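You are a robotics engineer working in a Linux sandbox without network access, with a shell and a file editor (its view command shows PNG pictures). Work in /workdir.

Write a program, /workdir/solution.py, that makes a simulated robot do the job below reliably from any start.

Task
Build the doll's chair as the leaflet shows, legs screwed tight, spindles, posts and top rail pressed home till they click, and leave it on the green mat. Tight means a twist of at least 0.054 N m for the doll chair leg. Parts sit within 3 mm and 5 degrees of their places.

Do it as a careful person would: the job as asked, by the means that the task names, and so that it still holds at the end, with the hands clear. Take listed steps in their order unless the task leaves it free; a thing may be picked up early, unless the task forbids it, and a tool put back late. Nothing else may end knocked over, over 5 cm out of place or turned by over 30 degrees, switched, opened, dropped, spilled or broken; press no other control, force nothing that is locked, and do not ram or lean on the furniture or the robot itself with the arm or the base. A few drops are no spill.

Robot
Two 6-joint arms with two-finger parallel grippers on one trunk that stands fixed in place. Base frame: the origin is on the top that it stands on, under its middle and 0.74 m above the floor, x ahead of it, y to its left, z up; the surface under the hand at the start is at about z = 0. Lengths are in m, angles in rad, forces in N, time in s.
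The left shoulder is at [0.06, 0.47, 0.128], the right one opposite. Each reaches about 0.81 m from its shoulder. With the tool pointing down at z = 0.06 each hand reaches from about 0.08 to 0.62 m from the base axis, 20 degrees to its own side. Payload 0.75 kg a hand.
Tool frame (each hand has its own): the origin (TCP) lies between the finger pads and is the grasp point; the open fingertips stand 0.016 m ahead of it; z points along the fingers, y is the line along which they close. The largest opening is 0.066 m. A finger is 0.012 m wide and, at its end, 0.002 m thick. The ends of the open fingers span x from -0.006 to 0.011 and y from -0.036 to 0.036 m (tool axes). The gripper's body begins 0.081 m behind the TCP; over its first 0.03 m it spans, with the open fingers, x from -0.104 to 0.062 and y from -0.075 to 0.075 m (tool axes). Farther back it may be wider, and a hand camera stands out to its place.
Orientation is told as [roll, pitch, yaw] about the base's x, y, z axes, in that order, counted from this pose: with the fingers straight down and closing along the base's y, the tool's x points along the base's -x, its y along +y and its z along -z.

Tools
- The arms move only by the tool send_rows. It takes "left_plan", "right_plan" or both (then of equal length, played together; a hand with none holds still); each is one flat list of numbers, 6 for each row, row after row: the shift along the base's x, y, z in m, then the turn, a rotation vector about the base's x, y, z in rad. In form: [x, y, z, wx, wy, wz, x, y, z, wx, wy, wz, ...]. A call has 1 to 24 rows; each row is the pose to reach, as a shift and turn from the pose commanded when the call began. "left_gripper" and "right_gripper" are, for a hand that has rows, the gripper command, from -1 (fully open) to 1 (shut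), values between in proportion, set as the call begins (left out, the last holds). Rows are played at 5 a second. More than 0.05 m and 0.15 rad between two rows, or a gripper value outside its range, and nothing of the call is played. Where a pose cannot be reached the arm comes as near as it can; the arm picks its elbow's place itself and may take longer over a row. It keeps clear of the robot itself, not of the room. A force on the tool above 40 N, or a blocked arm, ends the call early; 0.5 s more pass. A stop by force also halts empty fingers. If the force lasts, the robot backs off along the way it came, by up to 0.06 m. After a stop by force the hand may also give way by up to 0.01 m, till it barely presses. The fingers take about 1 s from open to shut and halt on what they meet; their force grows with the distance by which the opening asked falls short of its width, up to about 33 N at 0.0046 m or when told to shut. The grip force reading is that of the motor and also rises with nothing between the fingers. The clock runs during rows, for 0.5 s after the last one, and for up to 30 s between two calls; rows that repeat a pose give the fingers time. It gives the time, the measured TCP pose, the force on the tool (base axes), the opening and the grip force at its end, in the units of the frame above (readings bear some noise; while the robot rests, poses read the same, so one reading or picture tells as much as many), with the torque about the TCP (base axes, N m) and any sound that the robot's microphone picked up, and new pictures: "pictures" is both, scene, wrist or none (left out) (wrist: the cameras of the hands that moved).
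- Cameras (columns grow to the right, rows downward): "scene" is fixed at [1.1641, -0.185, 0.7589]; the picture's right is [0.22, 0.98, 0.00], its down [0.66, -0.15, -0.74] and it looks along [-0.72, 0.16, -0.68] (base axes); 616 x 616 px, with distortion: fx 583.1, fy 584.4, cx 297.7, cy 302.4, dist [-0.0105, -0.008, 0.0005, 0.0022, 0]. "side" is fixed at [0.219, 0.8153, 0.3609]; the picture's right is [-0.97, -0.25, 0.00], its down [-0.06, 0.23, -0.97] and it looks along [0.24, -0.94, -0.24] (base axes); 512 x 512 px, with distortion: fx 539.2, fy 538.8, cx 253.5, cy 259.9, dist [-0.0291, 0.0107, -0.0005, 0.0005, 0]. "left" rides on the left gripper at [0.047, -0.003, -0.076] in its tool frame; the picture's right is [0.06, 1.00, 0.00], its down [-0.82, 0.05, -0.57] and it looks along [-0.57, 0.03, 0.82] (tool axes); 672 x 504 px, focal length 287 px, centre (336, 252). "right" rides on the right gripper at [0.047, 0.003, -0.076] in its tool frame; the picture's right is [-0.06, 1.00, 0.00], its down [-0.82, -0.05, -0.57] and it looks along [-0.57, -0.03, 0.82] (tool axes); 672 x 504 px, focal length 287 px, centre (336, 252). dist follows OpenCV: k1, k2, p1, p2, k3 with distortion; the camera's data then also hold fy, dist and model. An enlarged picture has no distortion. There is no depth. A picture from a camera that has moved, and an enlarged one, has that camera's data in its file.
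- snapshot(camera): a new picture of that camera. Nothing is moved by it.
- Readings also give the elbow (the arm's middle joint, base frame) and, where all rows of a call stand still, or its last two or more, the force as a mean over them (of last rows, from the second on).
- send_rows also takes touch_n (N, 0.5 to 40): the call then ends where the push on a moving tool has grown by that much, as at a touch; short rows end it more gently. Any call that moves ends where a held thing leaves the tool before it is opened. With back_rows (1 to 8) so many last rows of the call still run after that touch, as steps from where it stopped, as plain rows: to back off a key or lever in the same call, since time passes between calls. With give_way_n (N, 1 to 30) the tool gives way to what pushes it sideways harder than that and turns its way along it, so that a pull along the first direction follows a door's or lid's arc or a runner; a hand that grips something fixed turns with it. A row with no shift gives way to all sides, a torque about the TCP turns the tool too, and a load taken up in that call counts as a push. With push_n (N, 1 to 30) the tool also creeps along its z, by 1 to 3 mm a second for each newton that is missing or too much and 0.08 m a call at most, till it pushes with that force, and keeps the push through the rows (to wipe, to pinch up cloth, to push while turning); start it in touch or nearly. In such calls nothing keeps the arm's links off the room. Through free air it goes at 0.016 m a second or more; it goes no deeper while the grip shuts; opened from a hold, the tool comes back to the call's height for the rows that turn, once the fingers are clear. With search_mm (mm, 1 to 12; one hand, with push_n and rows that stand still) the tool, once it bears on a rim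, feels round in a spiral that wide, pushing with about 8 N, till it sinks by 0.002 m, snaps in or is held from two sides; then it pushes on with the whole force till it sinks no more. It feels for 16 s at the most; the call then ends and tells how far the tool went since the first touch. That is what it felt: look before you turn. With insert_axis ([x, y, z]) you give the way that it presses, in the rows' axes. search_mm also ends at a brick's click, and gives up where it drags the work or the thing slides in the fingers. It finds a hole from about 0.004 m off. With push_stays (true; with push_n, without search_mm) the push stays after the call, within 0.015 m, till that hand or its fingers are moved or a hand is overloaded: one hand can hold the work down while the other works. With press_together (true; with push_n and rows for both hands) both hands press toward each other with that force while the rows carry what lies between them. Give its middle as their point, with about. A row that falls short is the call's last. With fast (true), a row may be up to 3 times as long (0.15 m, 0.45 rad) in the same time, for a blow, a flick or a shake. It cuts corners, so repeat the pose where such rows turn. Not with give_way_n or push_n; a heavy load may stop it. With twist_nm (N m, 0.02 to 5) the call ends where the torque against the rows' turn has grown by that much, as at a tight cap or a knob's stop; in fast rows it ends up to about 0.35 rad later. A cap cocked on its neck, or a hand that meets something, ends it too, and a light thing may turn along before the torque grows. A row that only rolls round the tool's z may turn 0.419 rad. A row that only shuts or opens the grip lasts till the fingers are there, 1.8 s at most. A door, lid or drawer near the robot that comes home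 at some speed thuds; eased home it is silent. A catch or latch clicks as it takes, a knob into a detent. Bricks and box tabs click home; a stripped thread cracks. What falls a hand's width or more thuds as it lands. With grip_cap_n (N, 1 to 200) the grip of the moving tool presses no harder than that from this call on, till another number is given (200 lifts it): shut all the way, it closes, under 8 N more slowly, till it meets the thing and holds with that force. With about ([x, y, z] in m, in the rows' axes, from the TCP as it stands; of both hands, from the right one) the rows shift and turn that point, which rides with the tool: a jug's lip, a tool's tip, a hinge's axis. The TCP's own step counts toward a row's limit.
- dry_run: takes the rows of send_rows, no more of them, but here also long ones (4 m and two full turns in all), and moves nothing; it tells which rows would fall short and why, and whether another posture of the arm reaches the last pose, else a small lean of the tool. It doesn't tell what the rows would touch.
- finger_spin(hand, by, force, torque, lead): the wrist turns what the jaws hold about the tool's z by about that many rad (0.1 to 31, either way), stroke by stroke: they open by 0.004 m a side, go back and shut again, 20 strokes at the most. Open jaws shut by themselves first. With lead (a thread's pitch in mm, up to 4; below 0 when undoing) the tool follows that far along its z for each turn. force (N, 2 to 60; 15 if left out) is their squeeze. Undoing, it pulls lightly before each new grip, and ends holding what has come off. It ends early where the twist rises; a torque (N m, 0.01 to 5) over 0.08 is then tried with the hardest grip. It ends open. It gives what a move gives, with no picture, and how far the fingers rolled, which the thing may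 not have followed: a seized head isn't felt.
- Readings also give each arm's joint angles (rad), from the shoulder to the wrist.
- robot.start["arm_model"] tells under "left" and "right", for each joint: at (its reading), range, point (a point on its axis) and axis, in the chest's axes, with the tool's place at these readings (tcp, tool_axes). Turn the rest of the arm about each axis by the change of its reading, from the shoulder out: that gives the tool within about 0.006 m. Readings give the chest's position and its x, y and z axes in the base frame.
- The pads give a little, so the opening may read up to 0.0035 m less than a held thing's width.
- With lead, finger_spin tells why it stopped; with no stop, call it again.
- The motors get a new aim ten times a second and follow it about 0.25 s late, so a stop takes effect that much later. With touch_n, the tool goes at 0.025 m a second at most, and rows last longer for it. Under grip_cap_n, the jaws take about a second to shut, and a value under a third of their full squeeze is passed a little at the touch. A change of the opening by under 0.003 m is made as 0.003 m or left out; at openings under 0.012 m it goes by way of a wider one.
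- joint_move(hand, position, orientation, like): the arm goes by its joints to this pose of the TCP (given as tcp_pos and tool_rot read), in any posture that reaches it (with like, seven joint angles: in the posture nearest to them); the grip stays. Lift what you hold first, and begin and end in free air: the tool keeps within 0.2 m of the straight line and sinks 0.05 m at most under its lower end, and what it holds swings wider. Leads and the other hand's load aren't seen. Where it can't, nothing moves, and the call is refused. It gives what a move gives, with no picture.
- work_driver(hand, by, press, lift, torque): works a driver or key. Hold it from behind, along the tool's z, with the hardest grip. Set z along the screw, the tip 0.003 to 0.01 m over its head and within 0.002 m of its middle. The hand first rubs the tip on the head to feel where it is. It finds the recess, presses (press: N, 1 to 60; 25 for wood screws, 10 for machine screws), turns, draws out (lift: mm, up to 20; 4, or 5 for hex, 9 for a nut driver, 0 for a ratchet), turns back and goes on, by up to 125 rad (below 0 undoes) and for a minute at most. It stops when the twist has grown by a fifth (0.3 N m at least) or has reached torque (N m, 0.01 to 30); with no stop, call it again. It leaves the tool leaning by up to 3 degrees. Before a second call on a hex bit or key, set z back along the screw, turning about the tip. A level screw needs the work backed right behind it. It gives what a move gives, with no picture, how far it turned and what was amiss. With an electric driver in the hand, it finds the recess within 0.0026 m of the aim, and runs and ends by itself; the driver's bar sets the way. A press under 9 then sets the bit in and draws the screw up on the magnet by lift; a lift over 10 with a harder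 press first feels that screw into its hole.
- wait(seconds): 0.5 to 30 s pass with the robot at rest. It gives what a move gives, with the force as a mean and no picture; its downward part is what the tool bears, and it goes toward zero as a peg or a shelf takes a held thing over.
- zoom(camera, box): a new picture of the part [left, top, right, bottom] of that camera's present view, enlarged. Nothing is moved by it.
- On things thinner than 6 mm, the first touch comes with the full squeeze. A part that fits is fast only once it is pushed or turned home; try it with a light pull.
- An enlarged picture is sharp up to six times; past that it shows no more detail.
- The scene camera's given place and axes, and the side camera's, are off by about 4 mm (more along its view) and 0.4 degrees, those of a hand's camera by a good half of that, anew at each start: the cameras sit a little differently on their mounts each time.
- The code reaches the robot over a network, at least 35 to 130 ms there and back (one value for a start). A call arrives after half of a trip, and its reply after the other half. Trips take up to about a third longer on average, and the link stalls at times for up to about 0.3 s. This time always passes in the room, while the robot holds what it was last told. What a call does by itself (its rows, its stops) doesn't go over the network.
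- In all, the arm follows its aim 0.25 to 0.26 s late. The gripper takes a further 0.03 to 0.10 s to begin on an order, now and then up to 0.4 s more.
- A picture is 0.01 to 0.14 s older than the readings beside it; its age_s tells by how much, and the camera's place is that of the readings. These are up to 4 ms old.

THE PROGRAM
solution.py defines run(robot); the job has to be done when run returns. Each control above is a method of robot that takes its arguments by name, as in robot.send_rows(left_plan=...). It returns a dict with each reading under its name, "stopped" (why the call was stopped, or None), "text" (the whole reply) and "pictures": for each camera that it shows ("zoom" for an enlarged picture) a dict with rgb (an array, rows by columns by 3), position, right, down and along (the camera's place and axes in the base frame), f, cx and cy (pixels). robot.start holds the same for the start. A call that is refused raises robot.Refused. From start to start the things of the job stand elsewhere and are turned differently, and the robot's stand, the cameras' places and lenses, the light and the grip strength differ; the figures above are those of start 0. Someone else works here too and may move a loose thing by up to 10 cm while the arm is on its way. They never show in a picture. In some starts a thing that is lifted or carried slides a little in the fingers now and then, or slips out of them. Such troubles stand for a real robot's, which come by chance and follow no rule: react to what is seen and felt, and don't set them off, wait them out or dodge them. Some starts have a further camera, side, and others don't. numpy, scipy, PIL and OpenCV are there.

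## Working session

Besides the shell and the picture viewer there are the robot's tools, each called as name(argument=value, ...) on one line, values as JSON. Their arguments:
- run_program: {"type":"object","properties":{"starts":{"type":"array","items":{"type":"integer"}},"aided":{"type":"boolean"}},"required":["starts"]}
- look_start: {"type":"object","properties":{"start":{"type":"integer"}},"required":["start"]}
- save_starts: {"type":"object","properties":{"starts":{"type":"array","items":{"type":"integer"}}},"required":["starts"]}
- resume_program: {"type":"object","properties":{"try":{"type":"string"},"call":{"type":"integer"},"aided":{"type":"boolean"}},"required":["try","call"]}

Start 0 reads:
t: 0.0
left_tcp_pos: [0.3431, 0.0797, 0.209]
left_tool_rot: [0.014, 0.01, -0.007]
left_contact_force: [1.2, -1.7, 0.4]
left_wrist_torque: [-0.04, -0.02, 0.01]
left_gripper_width: 0.066
left_grasp_force: 0.0
left_joint angles: [0.942, 0.466, 0.0, 0.972, 0.002, 1.721, 0.935]
left_elbow: [0.1708, 0.3181, 0.3692]
right_tcp_pos: [0.3291, -0.2585, 0.3073]
right_tool_rot: [-0.01, 0.009, -0.004]
right_contact_force: [-0.8, -0.2, 0.0]
right_wrist_torque: [0.03, -0.08, 0.02]
right_gripper_width: 0.066
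right_grasp_force: 0.1
right_joint angles: [0.668, -0.014, 0.0, 1.321, -0.002, 1.85, 0.67]
right_elbow: [0.1041, -0.4359, 0.4291]
chest position: [-0.0001, -0.0, 0.1278]
chest axes: [[1.0, -0.0002, 0.0], [0.0002, 1.0, 0.0], [0.0, 0.0, 1.0]]
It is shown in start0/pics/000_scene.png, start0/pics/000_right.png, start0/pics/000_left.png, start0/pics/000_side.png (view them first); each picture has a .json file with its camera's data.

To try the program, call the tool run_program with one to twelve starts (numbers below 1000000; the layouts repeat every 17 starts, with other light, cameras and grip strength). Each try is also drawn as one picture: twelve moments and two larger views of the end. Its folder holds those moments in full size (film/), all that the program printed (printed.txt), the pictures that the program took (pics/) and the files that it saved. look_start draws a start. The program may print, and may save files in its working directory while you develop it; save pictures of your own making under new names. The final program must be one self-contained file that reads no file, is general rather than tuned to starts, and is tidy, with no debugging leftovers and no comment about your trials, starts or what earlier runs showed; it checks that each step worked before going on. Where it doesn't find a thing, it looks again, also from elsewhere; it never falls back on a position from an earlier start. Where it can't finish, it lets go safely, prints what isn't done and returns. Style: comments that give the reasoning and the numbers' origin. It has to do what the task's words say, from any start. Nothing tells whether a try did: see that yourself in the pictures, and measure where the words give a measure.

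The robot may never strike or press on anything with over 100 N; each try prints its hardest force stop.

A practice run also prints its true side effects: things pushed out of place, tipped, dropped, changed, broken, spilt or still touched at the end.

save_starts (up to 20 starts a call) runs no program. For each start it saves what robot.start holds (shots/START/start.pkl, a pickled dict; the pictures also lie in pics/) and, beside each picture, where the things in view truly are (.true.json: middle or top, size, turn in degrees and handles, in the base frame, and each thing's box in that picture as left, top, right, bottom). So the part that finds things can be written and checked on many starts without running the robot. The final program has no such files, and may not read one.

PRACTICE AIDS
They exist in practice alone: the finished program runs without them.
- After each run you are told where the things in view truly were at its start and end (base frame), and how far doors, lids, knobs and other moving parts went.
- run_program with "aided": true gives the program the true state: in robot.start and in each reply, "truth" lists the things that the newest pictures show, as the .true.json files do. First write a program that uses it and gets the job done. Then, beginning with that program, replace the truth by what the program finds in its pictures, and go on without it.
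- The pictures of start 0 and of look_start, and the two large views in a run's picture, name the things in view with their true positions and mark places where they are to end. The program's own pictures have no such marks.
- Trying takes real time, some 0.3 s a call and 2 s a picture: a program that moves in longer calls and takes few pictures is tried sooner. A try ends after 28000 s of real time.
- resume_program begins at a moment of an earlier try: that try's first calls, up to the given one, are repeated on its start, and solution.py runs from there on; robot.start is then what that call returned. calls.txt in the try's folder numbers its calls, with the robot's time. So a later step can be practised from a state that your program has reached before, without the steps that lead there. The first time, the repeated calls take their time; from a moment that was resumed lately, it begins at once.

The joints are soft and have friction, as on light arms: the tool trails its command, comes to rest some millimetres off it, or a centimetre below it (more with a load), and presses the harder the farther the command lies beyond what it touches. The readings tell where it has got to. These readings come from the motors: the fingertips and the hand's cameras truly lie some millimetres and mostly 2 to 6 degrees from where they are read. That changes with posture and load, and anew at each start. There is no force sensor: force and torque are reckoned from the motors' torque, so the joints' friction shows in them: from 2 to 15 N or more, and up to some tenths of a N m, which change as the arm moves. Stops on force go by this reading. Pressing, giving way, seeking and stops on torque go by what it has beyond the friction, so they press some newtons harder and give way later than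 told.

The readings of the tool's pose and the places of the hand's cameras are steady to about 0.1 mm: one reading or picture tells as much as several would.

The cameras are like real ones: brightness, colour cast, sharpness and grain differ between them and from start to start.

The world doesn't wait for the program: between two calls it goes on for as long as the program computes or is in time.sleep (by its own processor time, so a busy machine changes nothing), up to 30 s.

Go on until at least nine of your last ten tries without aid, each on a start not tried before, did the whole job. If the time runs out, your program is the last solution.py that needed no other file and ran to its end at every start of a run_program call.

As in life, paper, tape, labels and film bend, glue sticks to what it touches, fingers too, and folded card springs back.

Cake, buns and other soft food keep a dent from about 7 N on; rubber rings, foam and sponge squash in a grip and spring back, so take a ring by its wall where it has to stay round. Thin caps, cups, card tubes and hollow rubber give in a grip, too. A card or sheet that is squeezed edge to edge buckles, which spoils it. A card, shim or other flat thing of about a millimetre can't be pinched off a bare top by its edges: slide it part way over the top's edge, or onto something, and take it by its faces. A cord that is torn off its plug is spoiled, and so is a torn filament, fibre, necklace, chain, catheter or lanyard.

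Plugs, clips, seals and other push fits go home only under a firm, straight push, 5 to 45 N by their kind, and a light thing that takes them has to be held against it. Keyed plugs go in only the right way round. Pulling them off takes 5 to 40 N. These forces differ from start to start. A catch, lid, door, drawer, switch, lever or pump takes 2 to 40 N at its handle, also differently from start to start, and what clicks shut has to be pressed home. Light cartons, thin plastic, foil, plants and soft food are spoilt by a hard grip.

```bash
cd /workdir; ls -laR . | head -60; nproc; free -g; python3 -c "import numpy, scipy, cv2, PIL, sys; print(sys.version, numpy.__version__, scipy.__version__, cv2.__version__, PIL.__version__)"
```

```text
.:
total 16
drwxr-xr-x  4 agent agent 4096 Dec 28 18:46 .
drwxr-xr-x 22 root  root  4096 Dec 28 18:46 ..
drwxr-xr-x  2 agent agent 4096 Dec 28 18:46 pics
drwxr-xr-x  3 agent agent 4096 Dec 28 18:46 start0

./pics:
total 8
drwxr-xr-x 2 agent agent 4096 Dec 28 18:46 .
drwxr-xr-x 4 agent agent 4096 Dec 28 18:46 ..

./start0:
total 12
drwxr-xr-x 3 agent agent 4096 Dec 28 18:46 .
drwxr-xr-x 4 agent agent 4096 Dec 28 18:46 ..
drwxr-xr-x 2 agent agent 4096 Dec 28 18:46 pics

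./start0/pics:
total 1956
drwxr-xr-x 2 agent agent   4096 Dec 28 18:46 .
drwxr-xr-x 3 agent agent   4096 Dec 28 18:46 ..
-rw-r--r-- 1 agent agent    197 Jan  1  1970 000_left.json
-rw-r--r-- 1 agent agent 479887 Jan  1  1970 000_left.png
-rw-r--r-- 1 agent agent    200 Jan  1  1970 000_right.json
-rw-r--r-- 1 agent agent 504201 Jan  1  1970 000_right.png
-rw-r--r-- 1 agent agent    274 Jan  1  1970 000_scene.json
-rw-r--r-- 1 agent agent 545264 Jan  1  1970 000_scene.png
-rw-r--r-- 1 agent agent    276 Jan  1  1970 000_side.json
-rw-r--r-- 1 agent agent 437410 Jan  1  1970 000_side.png
2
               total        used        free      shared  buff/cache   available
Mem:               3           0           3           0           0           3
Swap:              0           0           0
3.13.15 (main, Aug  5 2026, 12:25:43) [GCC 15.3.0] 2.3.5 1.16.1 4.12.0 12.3.0
```

View /workdir/start0/pics/000_scene.png

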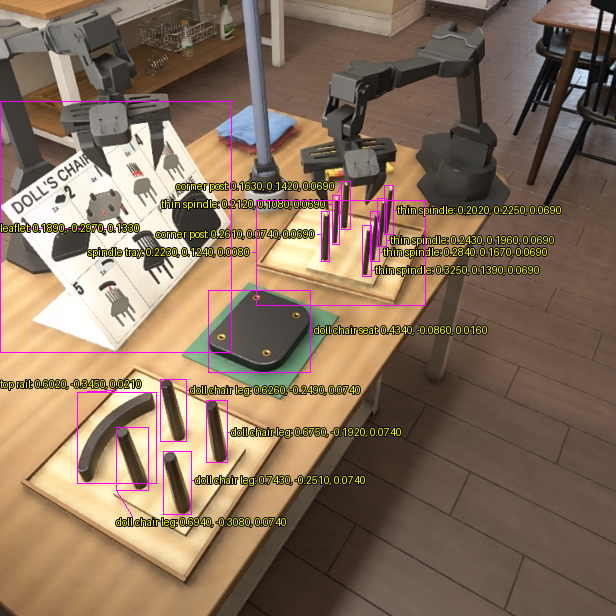

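View /workdir/start0/pics/000_right.png

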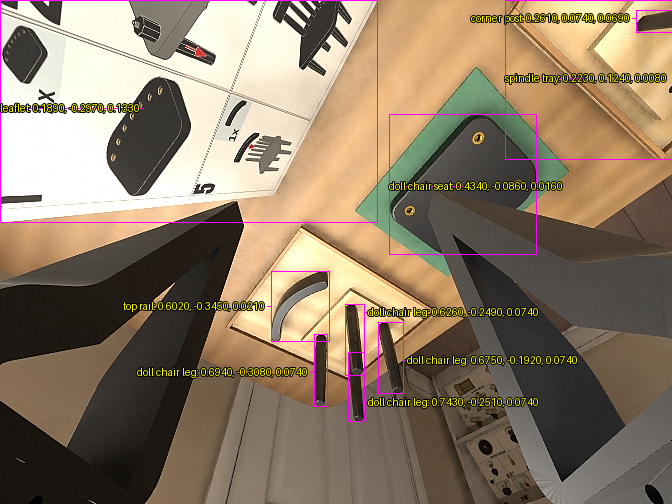

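View /workdir/start0/pics/000_left.png

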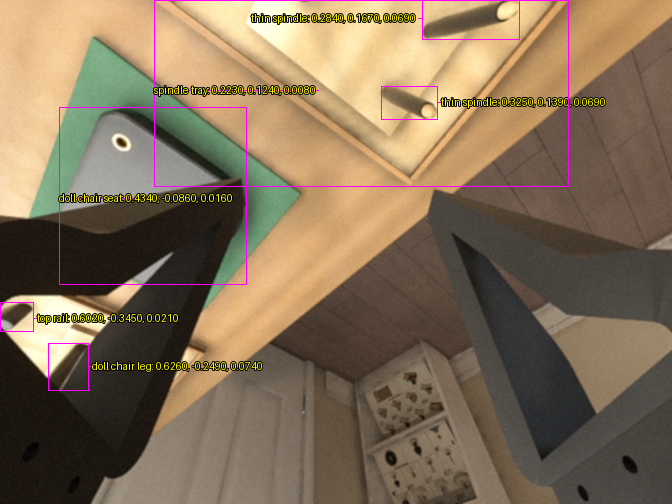

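View /workdir/start0/pics/000_side.png

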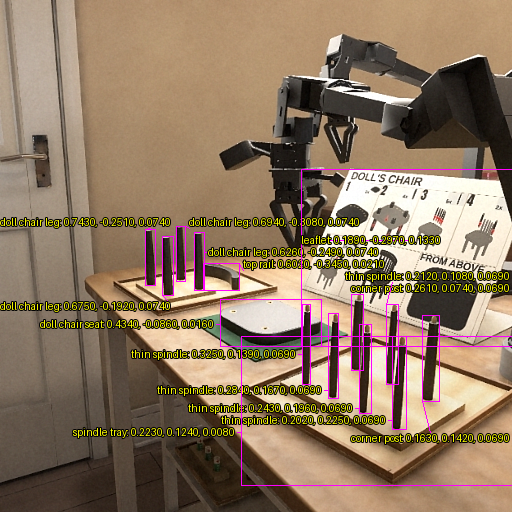

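save_starts(starts=[0,1,2,3,4,5,6,7,8,9,10,11,12,13,14,15,16])

```text
shots/0: start.pkl, pics/000_scene.true.json, pics/000_right.true.json, pics/000_left.true.json, pics/000_side.true.json
shots/1: start.pkl, pics/000_scene.true.json, pics/000_right.true.json, pics/000_left.true.json, pics/000_side.true.json
shots/2: start.pkl, pics/000_scene.true.json, pics/000_right.true.json, pics/000_left.true.json, pics/000_side.true.json
shots/3: start.pkl, pics/000_scene.true.json, pics/000_right.true.json, pics/000_left.true.json, pics/000_side.true.json
start 4: the simulator could not run this start; take another
shots/5: start.pkl, pics/000_scene.true.json, pics/000_right.true.json, pics/000_left.true.json, pics/000_side.true.json
shots/6: start.pkl, pics/000_scene.true.json, pics/000_right.true.json, pics/000_left.true.json, pics/000_side.true.json
start 7: the simulator could not run this start; take another
shots/8: start.pkl, pics/000_scene.true.json, pics/000_right.true.json, pics/000_left.true.json, pics/000_side.true.json
start 9: the simulator could not run this start; take another
shots/10: start.pkl, pics/000_scene.true.json, pics/000_right.true.json, pics/000_left.true.json, pics/000_side.true.json
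start 11: the simulator could not run this start; take another
shots/12: start.pkl, pics/000_scene.true.json, pics/000_right.true.json, pics/000_left.true.json, pics/000_side.true.json
shots/13: start.pkl, pics/000_scene.true.json, pics/000_right.true.json, pics/000_left.true.json, pics/000_side.true.json
shots/14: start.pkl, pics/000_scene.true.json, pics/000_right.true.json, pics/000_left.true.json, pics/000_side.true.json
shots/15: start.pkl, pics/000_scene.true.json, pics/000_right.true.json, pics/000_left.true.json, pics/000_side.true.json
shots/16: start.pkl, pics/000_scene.true.json, pics/000_right.true.json, pics/000_left.true.json, pics/000_side.true.json
```

```bash
cd /workdir; cat start0/pics/*.json; ls -R shots | head -40
```

```text
{"position": [0.2968, 0.0769, 0.285], "right": [-0.0517, 0.9986, 0.0136], "down": [0.8226, 0.0349, 0.5675], "along": [0.5663, 0.0405, -0.8232], "f": 287.1, "cx": 336.0, "cy": 252.0, "age_s": 0.035}{"position": [0.2826, -0.2546, 0.3842], "right": [0.0644, 0.9979, -0.0127], "down": [0.8214, -0.0458, 0.5685], "along": [0.5667, -0.047, -0.8226], "f": 287.1, "cx": 336.0, "cy": 252.0, "age_s": 0.032}{"position": [1.1641, -0.185, 0.7589], "right": [0.2177, 0.976, 0.0], "down": [0.6613, -0.1475, -0.7355], "along": [-0.7178, 0.1601, -0.6776], "f": 583.1, "cx": 297.7, "cy": 302.4, "fy": 584.4, "dist": [-0.0105, -0.008, 0.0005, 0.0022, 0], "model": "radial", "age_s": 0.024}{"position": [0.219, 0.8153, 0.3609], "right": [-0.968, -0.2511, 0.0], "down": [-0.0604, 0.2329, -0.9706], "along": [0.2437, -0.9395, -0.2406], "f": 539.2, "cx": 253.5, "cy": 259.9, "fy": 538.8, "dist": [-0.0291, 0.0107, -0.0005, 0.0005, 0], "model": "radial", "age_s": 0.019}shots:
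0
1
10
12
13
14
15
16
2
3
5
6
8

shots/0:
pics
start.pkl

shots/0/pics:
000_left.json
000_left.png
000_left.true.json
000_right.json
000_right.png
000_right.true.json
000_scene.json
000_scene.png
000_scene.true.json
000_side.json
000_side.png
000_side.true.json

shots/1:
pics
start.pkl

shots/1/pics:
000_left.json
000_left.png
```

```bash
cd /workdir; cat shots/0/pics/000_scene.true.json; echo; python3 -c "
import pickle, pprint, numpy as np
s=pickle.load(open('shots/0/start.pkl','rb'))
for k,v in s.items():
    if k=='pictures':
        for c,p in v.items():
            print(c,{a:(b.shape if hasattr(b,'shape') and a=='rgb' else b) for a,b in p.items()})
    else: print(k, ':', v)
"
```

```text
{"time_s": 0.0, "things": [{"name": "green mat", "top": [0.434, -0.086, 0.005], "size": [0.22, 0.2], "yaw": 139.0}, {"name": "doll chair seat", "centre": [0.434, -0.086, 0.016], "size": [0.164, 0.14, 0.022], "yaw": 139.0, "tilt": 180, "foot_top_z": [0.005, 0.027], "box": [208, 290, 310, 372]}, {"name": "doll chair leg", "centre": [0.743, -0.251, 0.074], "size": [0.022, 0.022, 0.132], "yaw": 139.0, "tilt": 180, "foot_top_z": [0.008, 0.14], "box": [163, 451, 191, 514]}, {"name": "doll chair leg", "centre": [0.675, -0.192, 0.074], "size": [0.022, 0.022, 0.132], "yaw": 139.0, "tilt": 180, "foot_top_z": [0.008, 0.14], "box": [206, 400, 227, 462]}, {"name": "doll chair leg", "centre": [0.694, -0.308, 0.074], "size": [0.022, 0.022, 0.132], "yaw": 139.0, "tilt": 180, "foot_top_z": [0.008, 0.14], "box": [116, 427, 148, 490]}, {"name": "doll chair leg", "centre": [0.626, -0.249, 0.074], "size": [0.022, 0.022, 0.132], "yaw": 139.0, "tilt": 180, "foot_top_z": [0.008, 0.14], "box": [160, 379, 186, 441]}, {"name": "corner post", "centre": [0.261, 0.074, 0.069], "size": [0.015, 0.015, 0.124],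 "yaw": 145.0, "tilt": 0, "foot_top_z": [0.007, 0.131], "box": [321, 211, 329, 261]}, {"name": "thin spindle", "centre": [0.325, 0.139, 0.069], "size": [0.011, 0.011, 0.124], "yaw": 145.0, "tilt": 0, "foot_top_z": [0.007, 0.131], "box": [362, 225, 371, 276]}, {"name": "thin spindle", "centre": [0.284, 0.167, 0.069], "size": [0.011, 0.011, 0.124], "yaw": 145.0, "tilt": 0, "foot_top_z": [0.007, 0.131], "box": [370, 211, 379, 261]}, {"name": "thin spindle", "centre": [0.212, 0.108, 0.069], "size": [0.011, 0.011, 0.124], "yaw": 145.0, "tilt": 0, "foot_top_z": [0.007, 0.131], "box": [332, 195, 339, 244]}, {"name": "thin spindle", "centre": [0.243, 0.196, 0.069], "size": [0.011, 0.011, 0.124], "yaw": 145.0, "tilt": 0, "foot_top_z": [0.007, 0.131], "box": [377, 198, 386, 246]}, {"name": "thin spindle", "centre": [0.202, 0.225, 0.069], "size": [0.011, 0.011, 0.124], "yaw": 145.0, "tilt": 0, "foot_top_z": [0.007, 0.131], "box": [384, 185, 393, 234]}, {"name": "corner post", "centre": [0.163, 0.142, 0.069], "size": [0.015, 0.015, 0.124], "yaw": 145.0, "tilt": 0, "foot_top_z": [0.007, 0.131], "box": [341, 181, 350, 229]}, {"name": "top rail", "centre": [0.602, -0.345, 0.021], "size": [0.159, 0.04, 0.03], "yaw": 139.0, "tilt": 0, "foot_top_z": [0.006, 0.036], "box": [77, 392, 156, 483]}, {"name": "spindle tray", "centre": [0.223, 0.124, 0.008], "size": [0.25, 0.29, 0.016], "yaw": 145.0, "tilt": 0, "foot_top_z": [0.0, 0.016], "box": [256, 200, 425, 305]}, {"name": "leaflet", "centre": [0.189, -0.297, 0.133], "size": [0.42, 0.193, 0.265], "yaw": 144.0, "tilt": 0, "foot_top_z": [0.0, 0.265], "box": [0, 101, 231, 352]}]}
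stopped : None
text : t: 0.0
left_tcp_pos: [0.3431, 0.0797, 0.209]
left_tool_rot: [0.014, 0.01, -0.007]
left_contact_force: [1.2, -1.7, 0.4]
left_wrist_torque: [-0.04, -0.02, 0.01]
left_gripper_width: 0.066
left_grasp_force: 0.0
left_joint angles: [0.942, 0.466, 0.0, 0.972, 0.002, 1.721, 0.935]
left_elbow: [0.1708, 0.3181, 0.3692]
right_tcp_pos: [0.3291, -0.2585, 0.3073]
right_tool_rot: [-0.01, 0.009, -0.004]
right_contact_force: [-0.8, -0.2, 0.0]
right_wrist_torque: [0.03, -0.08, 0.02]
right_gripper_width: 0.066
right_grasp_force: 0.1
right_joint angles: [0.668, -0.014, 0.0, 1.321, -0.002, 1.85, 0.67]
right_elbow: [0.1041, -0.4359, 0.4291]
chest position: [-0.0001, -0.0, 0.1278]
chest axes: [[1.0, -0.0002, 0.0], [0.0002, 1.0, 0.0], [0.0, 0.0, 1.0]]
t : 0.0
left_tcp_pos : [0.3431, 0.0797, 0.209]
left_tool_rot : [0.014, 0.01, -0.007]
left_contact_force : [1.2, -1.7, 0.4]
left_wrist_torque : [-0.04, -0.02, 0.01]
left_gripper_width : 0.066
left_grasp_force : 0.0
left_joint angles : [0.942, 0.466, 0.0, 0.972, 0.002, 1.721, 0.935]
left_elbow : [0.1708, 0.3181, 0.3692]
right_tcp_pos : [0.3291, -0.2585, 0.3073]
right_tool_rot : [-0.01, 0.009, -0.004]
right_contact_force : [-0.8, -0.2, 0.0]
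right_wrist_torque : [0.03, -0.08, 0.02]
right_gripper_width : 0.066
right_grasp_force : 0.1
right_joint angles : [0.668, -0.014, 0.0, 1.321, -0.002, 1.85, 0.67]
right_elbow : [0.1041, -0.4359, 0.4291]
chest position : [-0.0001, -0.0, 0.1278]
chest axes : [[1.0, -0.0002, 0.0], [0.0002, 1.0, 0.0], [0.0, 0.0, 1.0]]
scene {'position': array([ 1.1641, -0.185 ,  0.7589]), 'right': array([0.2177, 0.976 , 0.    ]), 'down': array([ 0.6613, -0.1475, -0.7355]), 'along': array([-0.7178,  0.1601, -0.6776]), 'f': 583.1, 'cx': 297.7, 'cy': 302.4, 'fy': 584.4, 'dist': array([-0.0105, -0.008 ,  0.0005,  0.0022,  0.    ]), 'model': 'radial', 'age_s': 0.024, 'rgb': (616, 616, 3)}
right {'position': array([ 0.2826, -0.2546,  0.3842]), 'right': array([ 0.0644,  0.9979, -0.0127]), 'down': array([ 0.8214, -0.0458,  0.5685]), 'along': array([ 0.5667, -0.047 , -0.8226]), 'f': 287.1, 'cx': 336.0, 'cy': 252.0, 'age_s': 0.032, 'rgb': (504, 672, 3)}
left {'position': array([0.2968, 0.0769, 0.285 ]), 'right': array([-0.0517,  0.9986,  0.0136]), 'down': array([0.8226, 0.0349, 0.5675]), 'along': array([ 0.5663,  0.0405, -0.8232]), 'f': 287.1, 'cx': 336.0, 'cy': 252.0, 'age_s': 0.035, 'rgb': (504, 672, 3)}
side {'position': array([0.219 , 0.8153, 0.3609]), 'right': array([-0.968 , -0.2511,  0.    ]), 'down': array([-0.0604,  0.2329, -0.9706]), 'along': array([ 0.2437, -0.9395, -0.2406]), 'f': 539.2, 'cx': 253.5, 'cy': 259.9, 'fy': 538.8, 'dist': array([-0.0291,  0.0107, -0.0005,  0.0005,  0.    ]), 'model': 'radial', 'age_s': 0.019, 'rgb': (512, 512, 3)}
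arm_model : {'left': {'at': [0.94283, 0.46653, 0.0, 0.97215, 0.00105, 1.72089, 0.93602], 'range': [[-3.05433, 3.05433], [-1.81514, 1.22173], [0.0, 0.0], [0.03491, 3.10669], [-3.05433, 3.05433], [-1.8326, 2.19911], [-3.05433, 3.05433]], 'point': [[0.06, 0.47, -0.048], [0.06, 0.47, 0.0], [0.06, 0.47, 0.0], [0.1705, 0.3178, 0.2412], [0.287, 0.1573, 0.2676], [0.3452, 0.0771, 0.2808], [0.344, 0.0786, 0.176]], 'axis': [[0.0, 0.0, -1.0], [0.8092, 0.5875, 0.0], [0.0, 0.0, 0.0], [0.8092, 0.5875, 0.0], [-0.5824, 0.8022, -0.1319], [0.8093, 0.5874, -0.001], [0.0113, -0.0139, 0.9998]], 'slides': [False, False, False, False, False, False, False], 'tcp': [0.343, 0.0799, 0.0811], 'tool_axes': [[-0.9999, 0.0061, 0.0106], [0.0063, 0.9999, 0.0139], [-0.0105, 0.0139, -0.9998]]}, 'right': {'at': [0.66794, -0.01344, 0.0, 1.32034, -0.00262, 1.84935, 0.66933], 'range': [[-3.05433, 3.05433], [-1.81514, 1.22173], [0.0, 0.0], [0.03491, 3.10669], [-3.05433, 3.05433], [-1.8326, 2.19911], [-3.05433, 3.05433]], 'point': [[0.06, -0.47, -0.048], [0.06, -0.47, 0.0], [0.06, -0.47, 0.0], [0.1036, -0.4356, 0.3008], [0.2552, -0.316, 0.3529], [0.331, -0.2562, 0.379], [0.3299, -0.2574, 0.2743]], 'axis': [[0.0, 0.0, 1.0], [-0.6194, 0.7851, 0.0], [0.0, 0.0, 0.0], [-0.6194, 0.7851, 0.0], [0.758, 0.5979, 0.2607], [-0.6188, 0.7855, -0.0025], [-0.01, -0.0111, -0.9999]], 'slides': [False, False, False, False, False, False, False], 'tcp': [0.3291, -0.2584, 0.1793], 'tool_axes': [[-1.0, 0.003, 0.0092], [0.0029, 0.9999, -0.0111], [-0.0092, -0.0111, -0.9999]]}}
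```

```bash
cd /workdir; mkdir -p view; python3 -c "
from PIL import Image
import glob
ids=[0,1,2,3,5,6,8,10,12,13,14,15,16]
for part,(a,b) in enumerate([(0,6),(6,13)]):
    sub=ids[a:b]
    W=Image.new('RGB',(616*3 if len(sub)<=6 else 616*4,616*2))
    n=3 if len(sub)<=6 else 4
    for i,s in enumerate(sub):
        W.paste(Image.open(f'shots/{s}/pics/000_scene.png'),((i%n)*616,(i//n)*616))
    W.save(f'view/scenes{part}.png')
"
```

```text
(no output)
```

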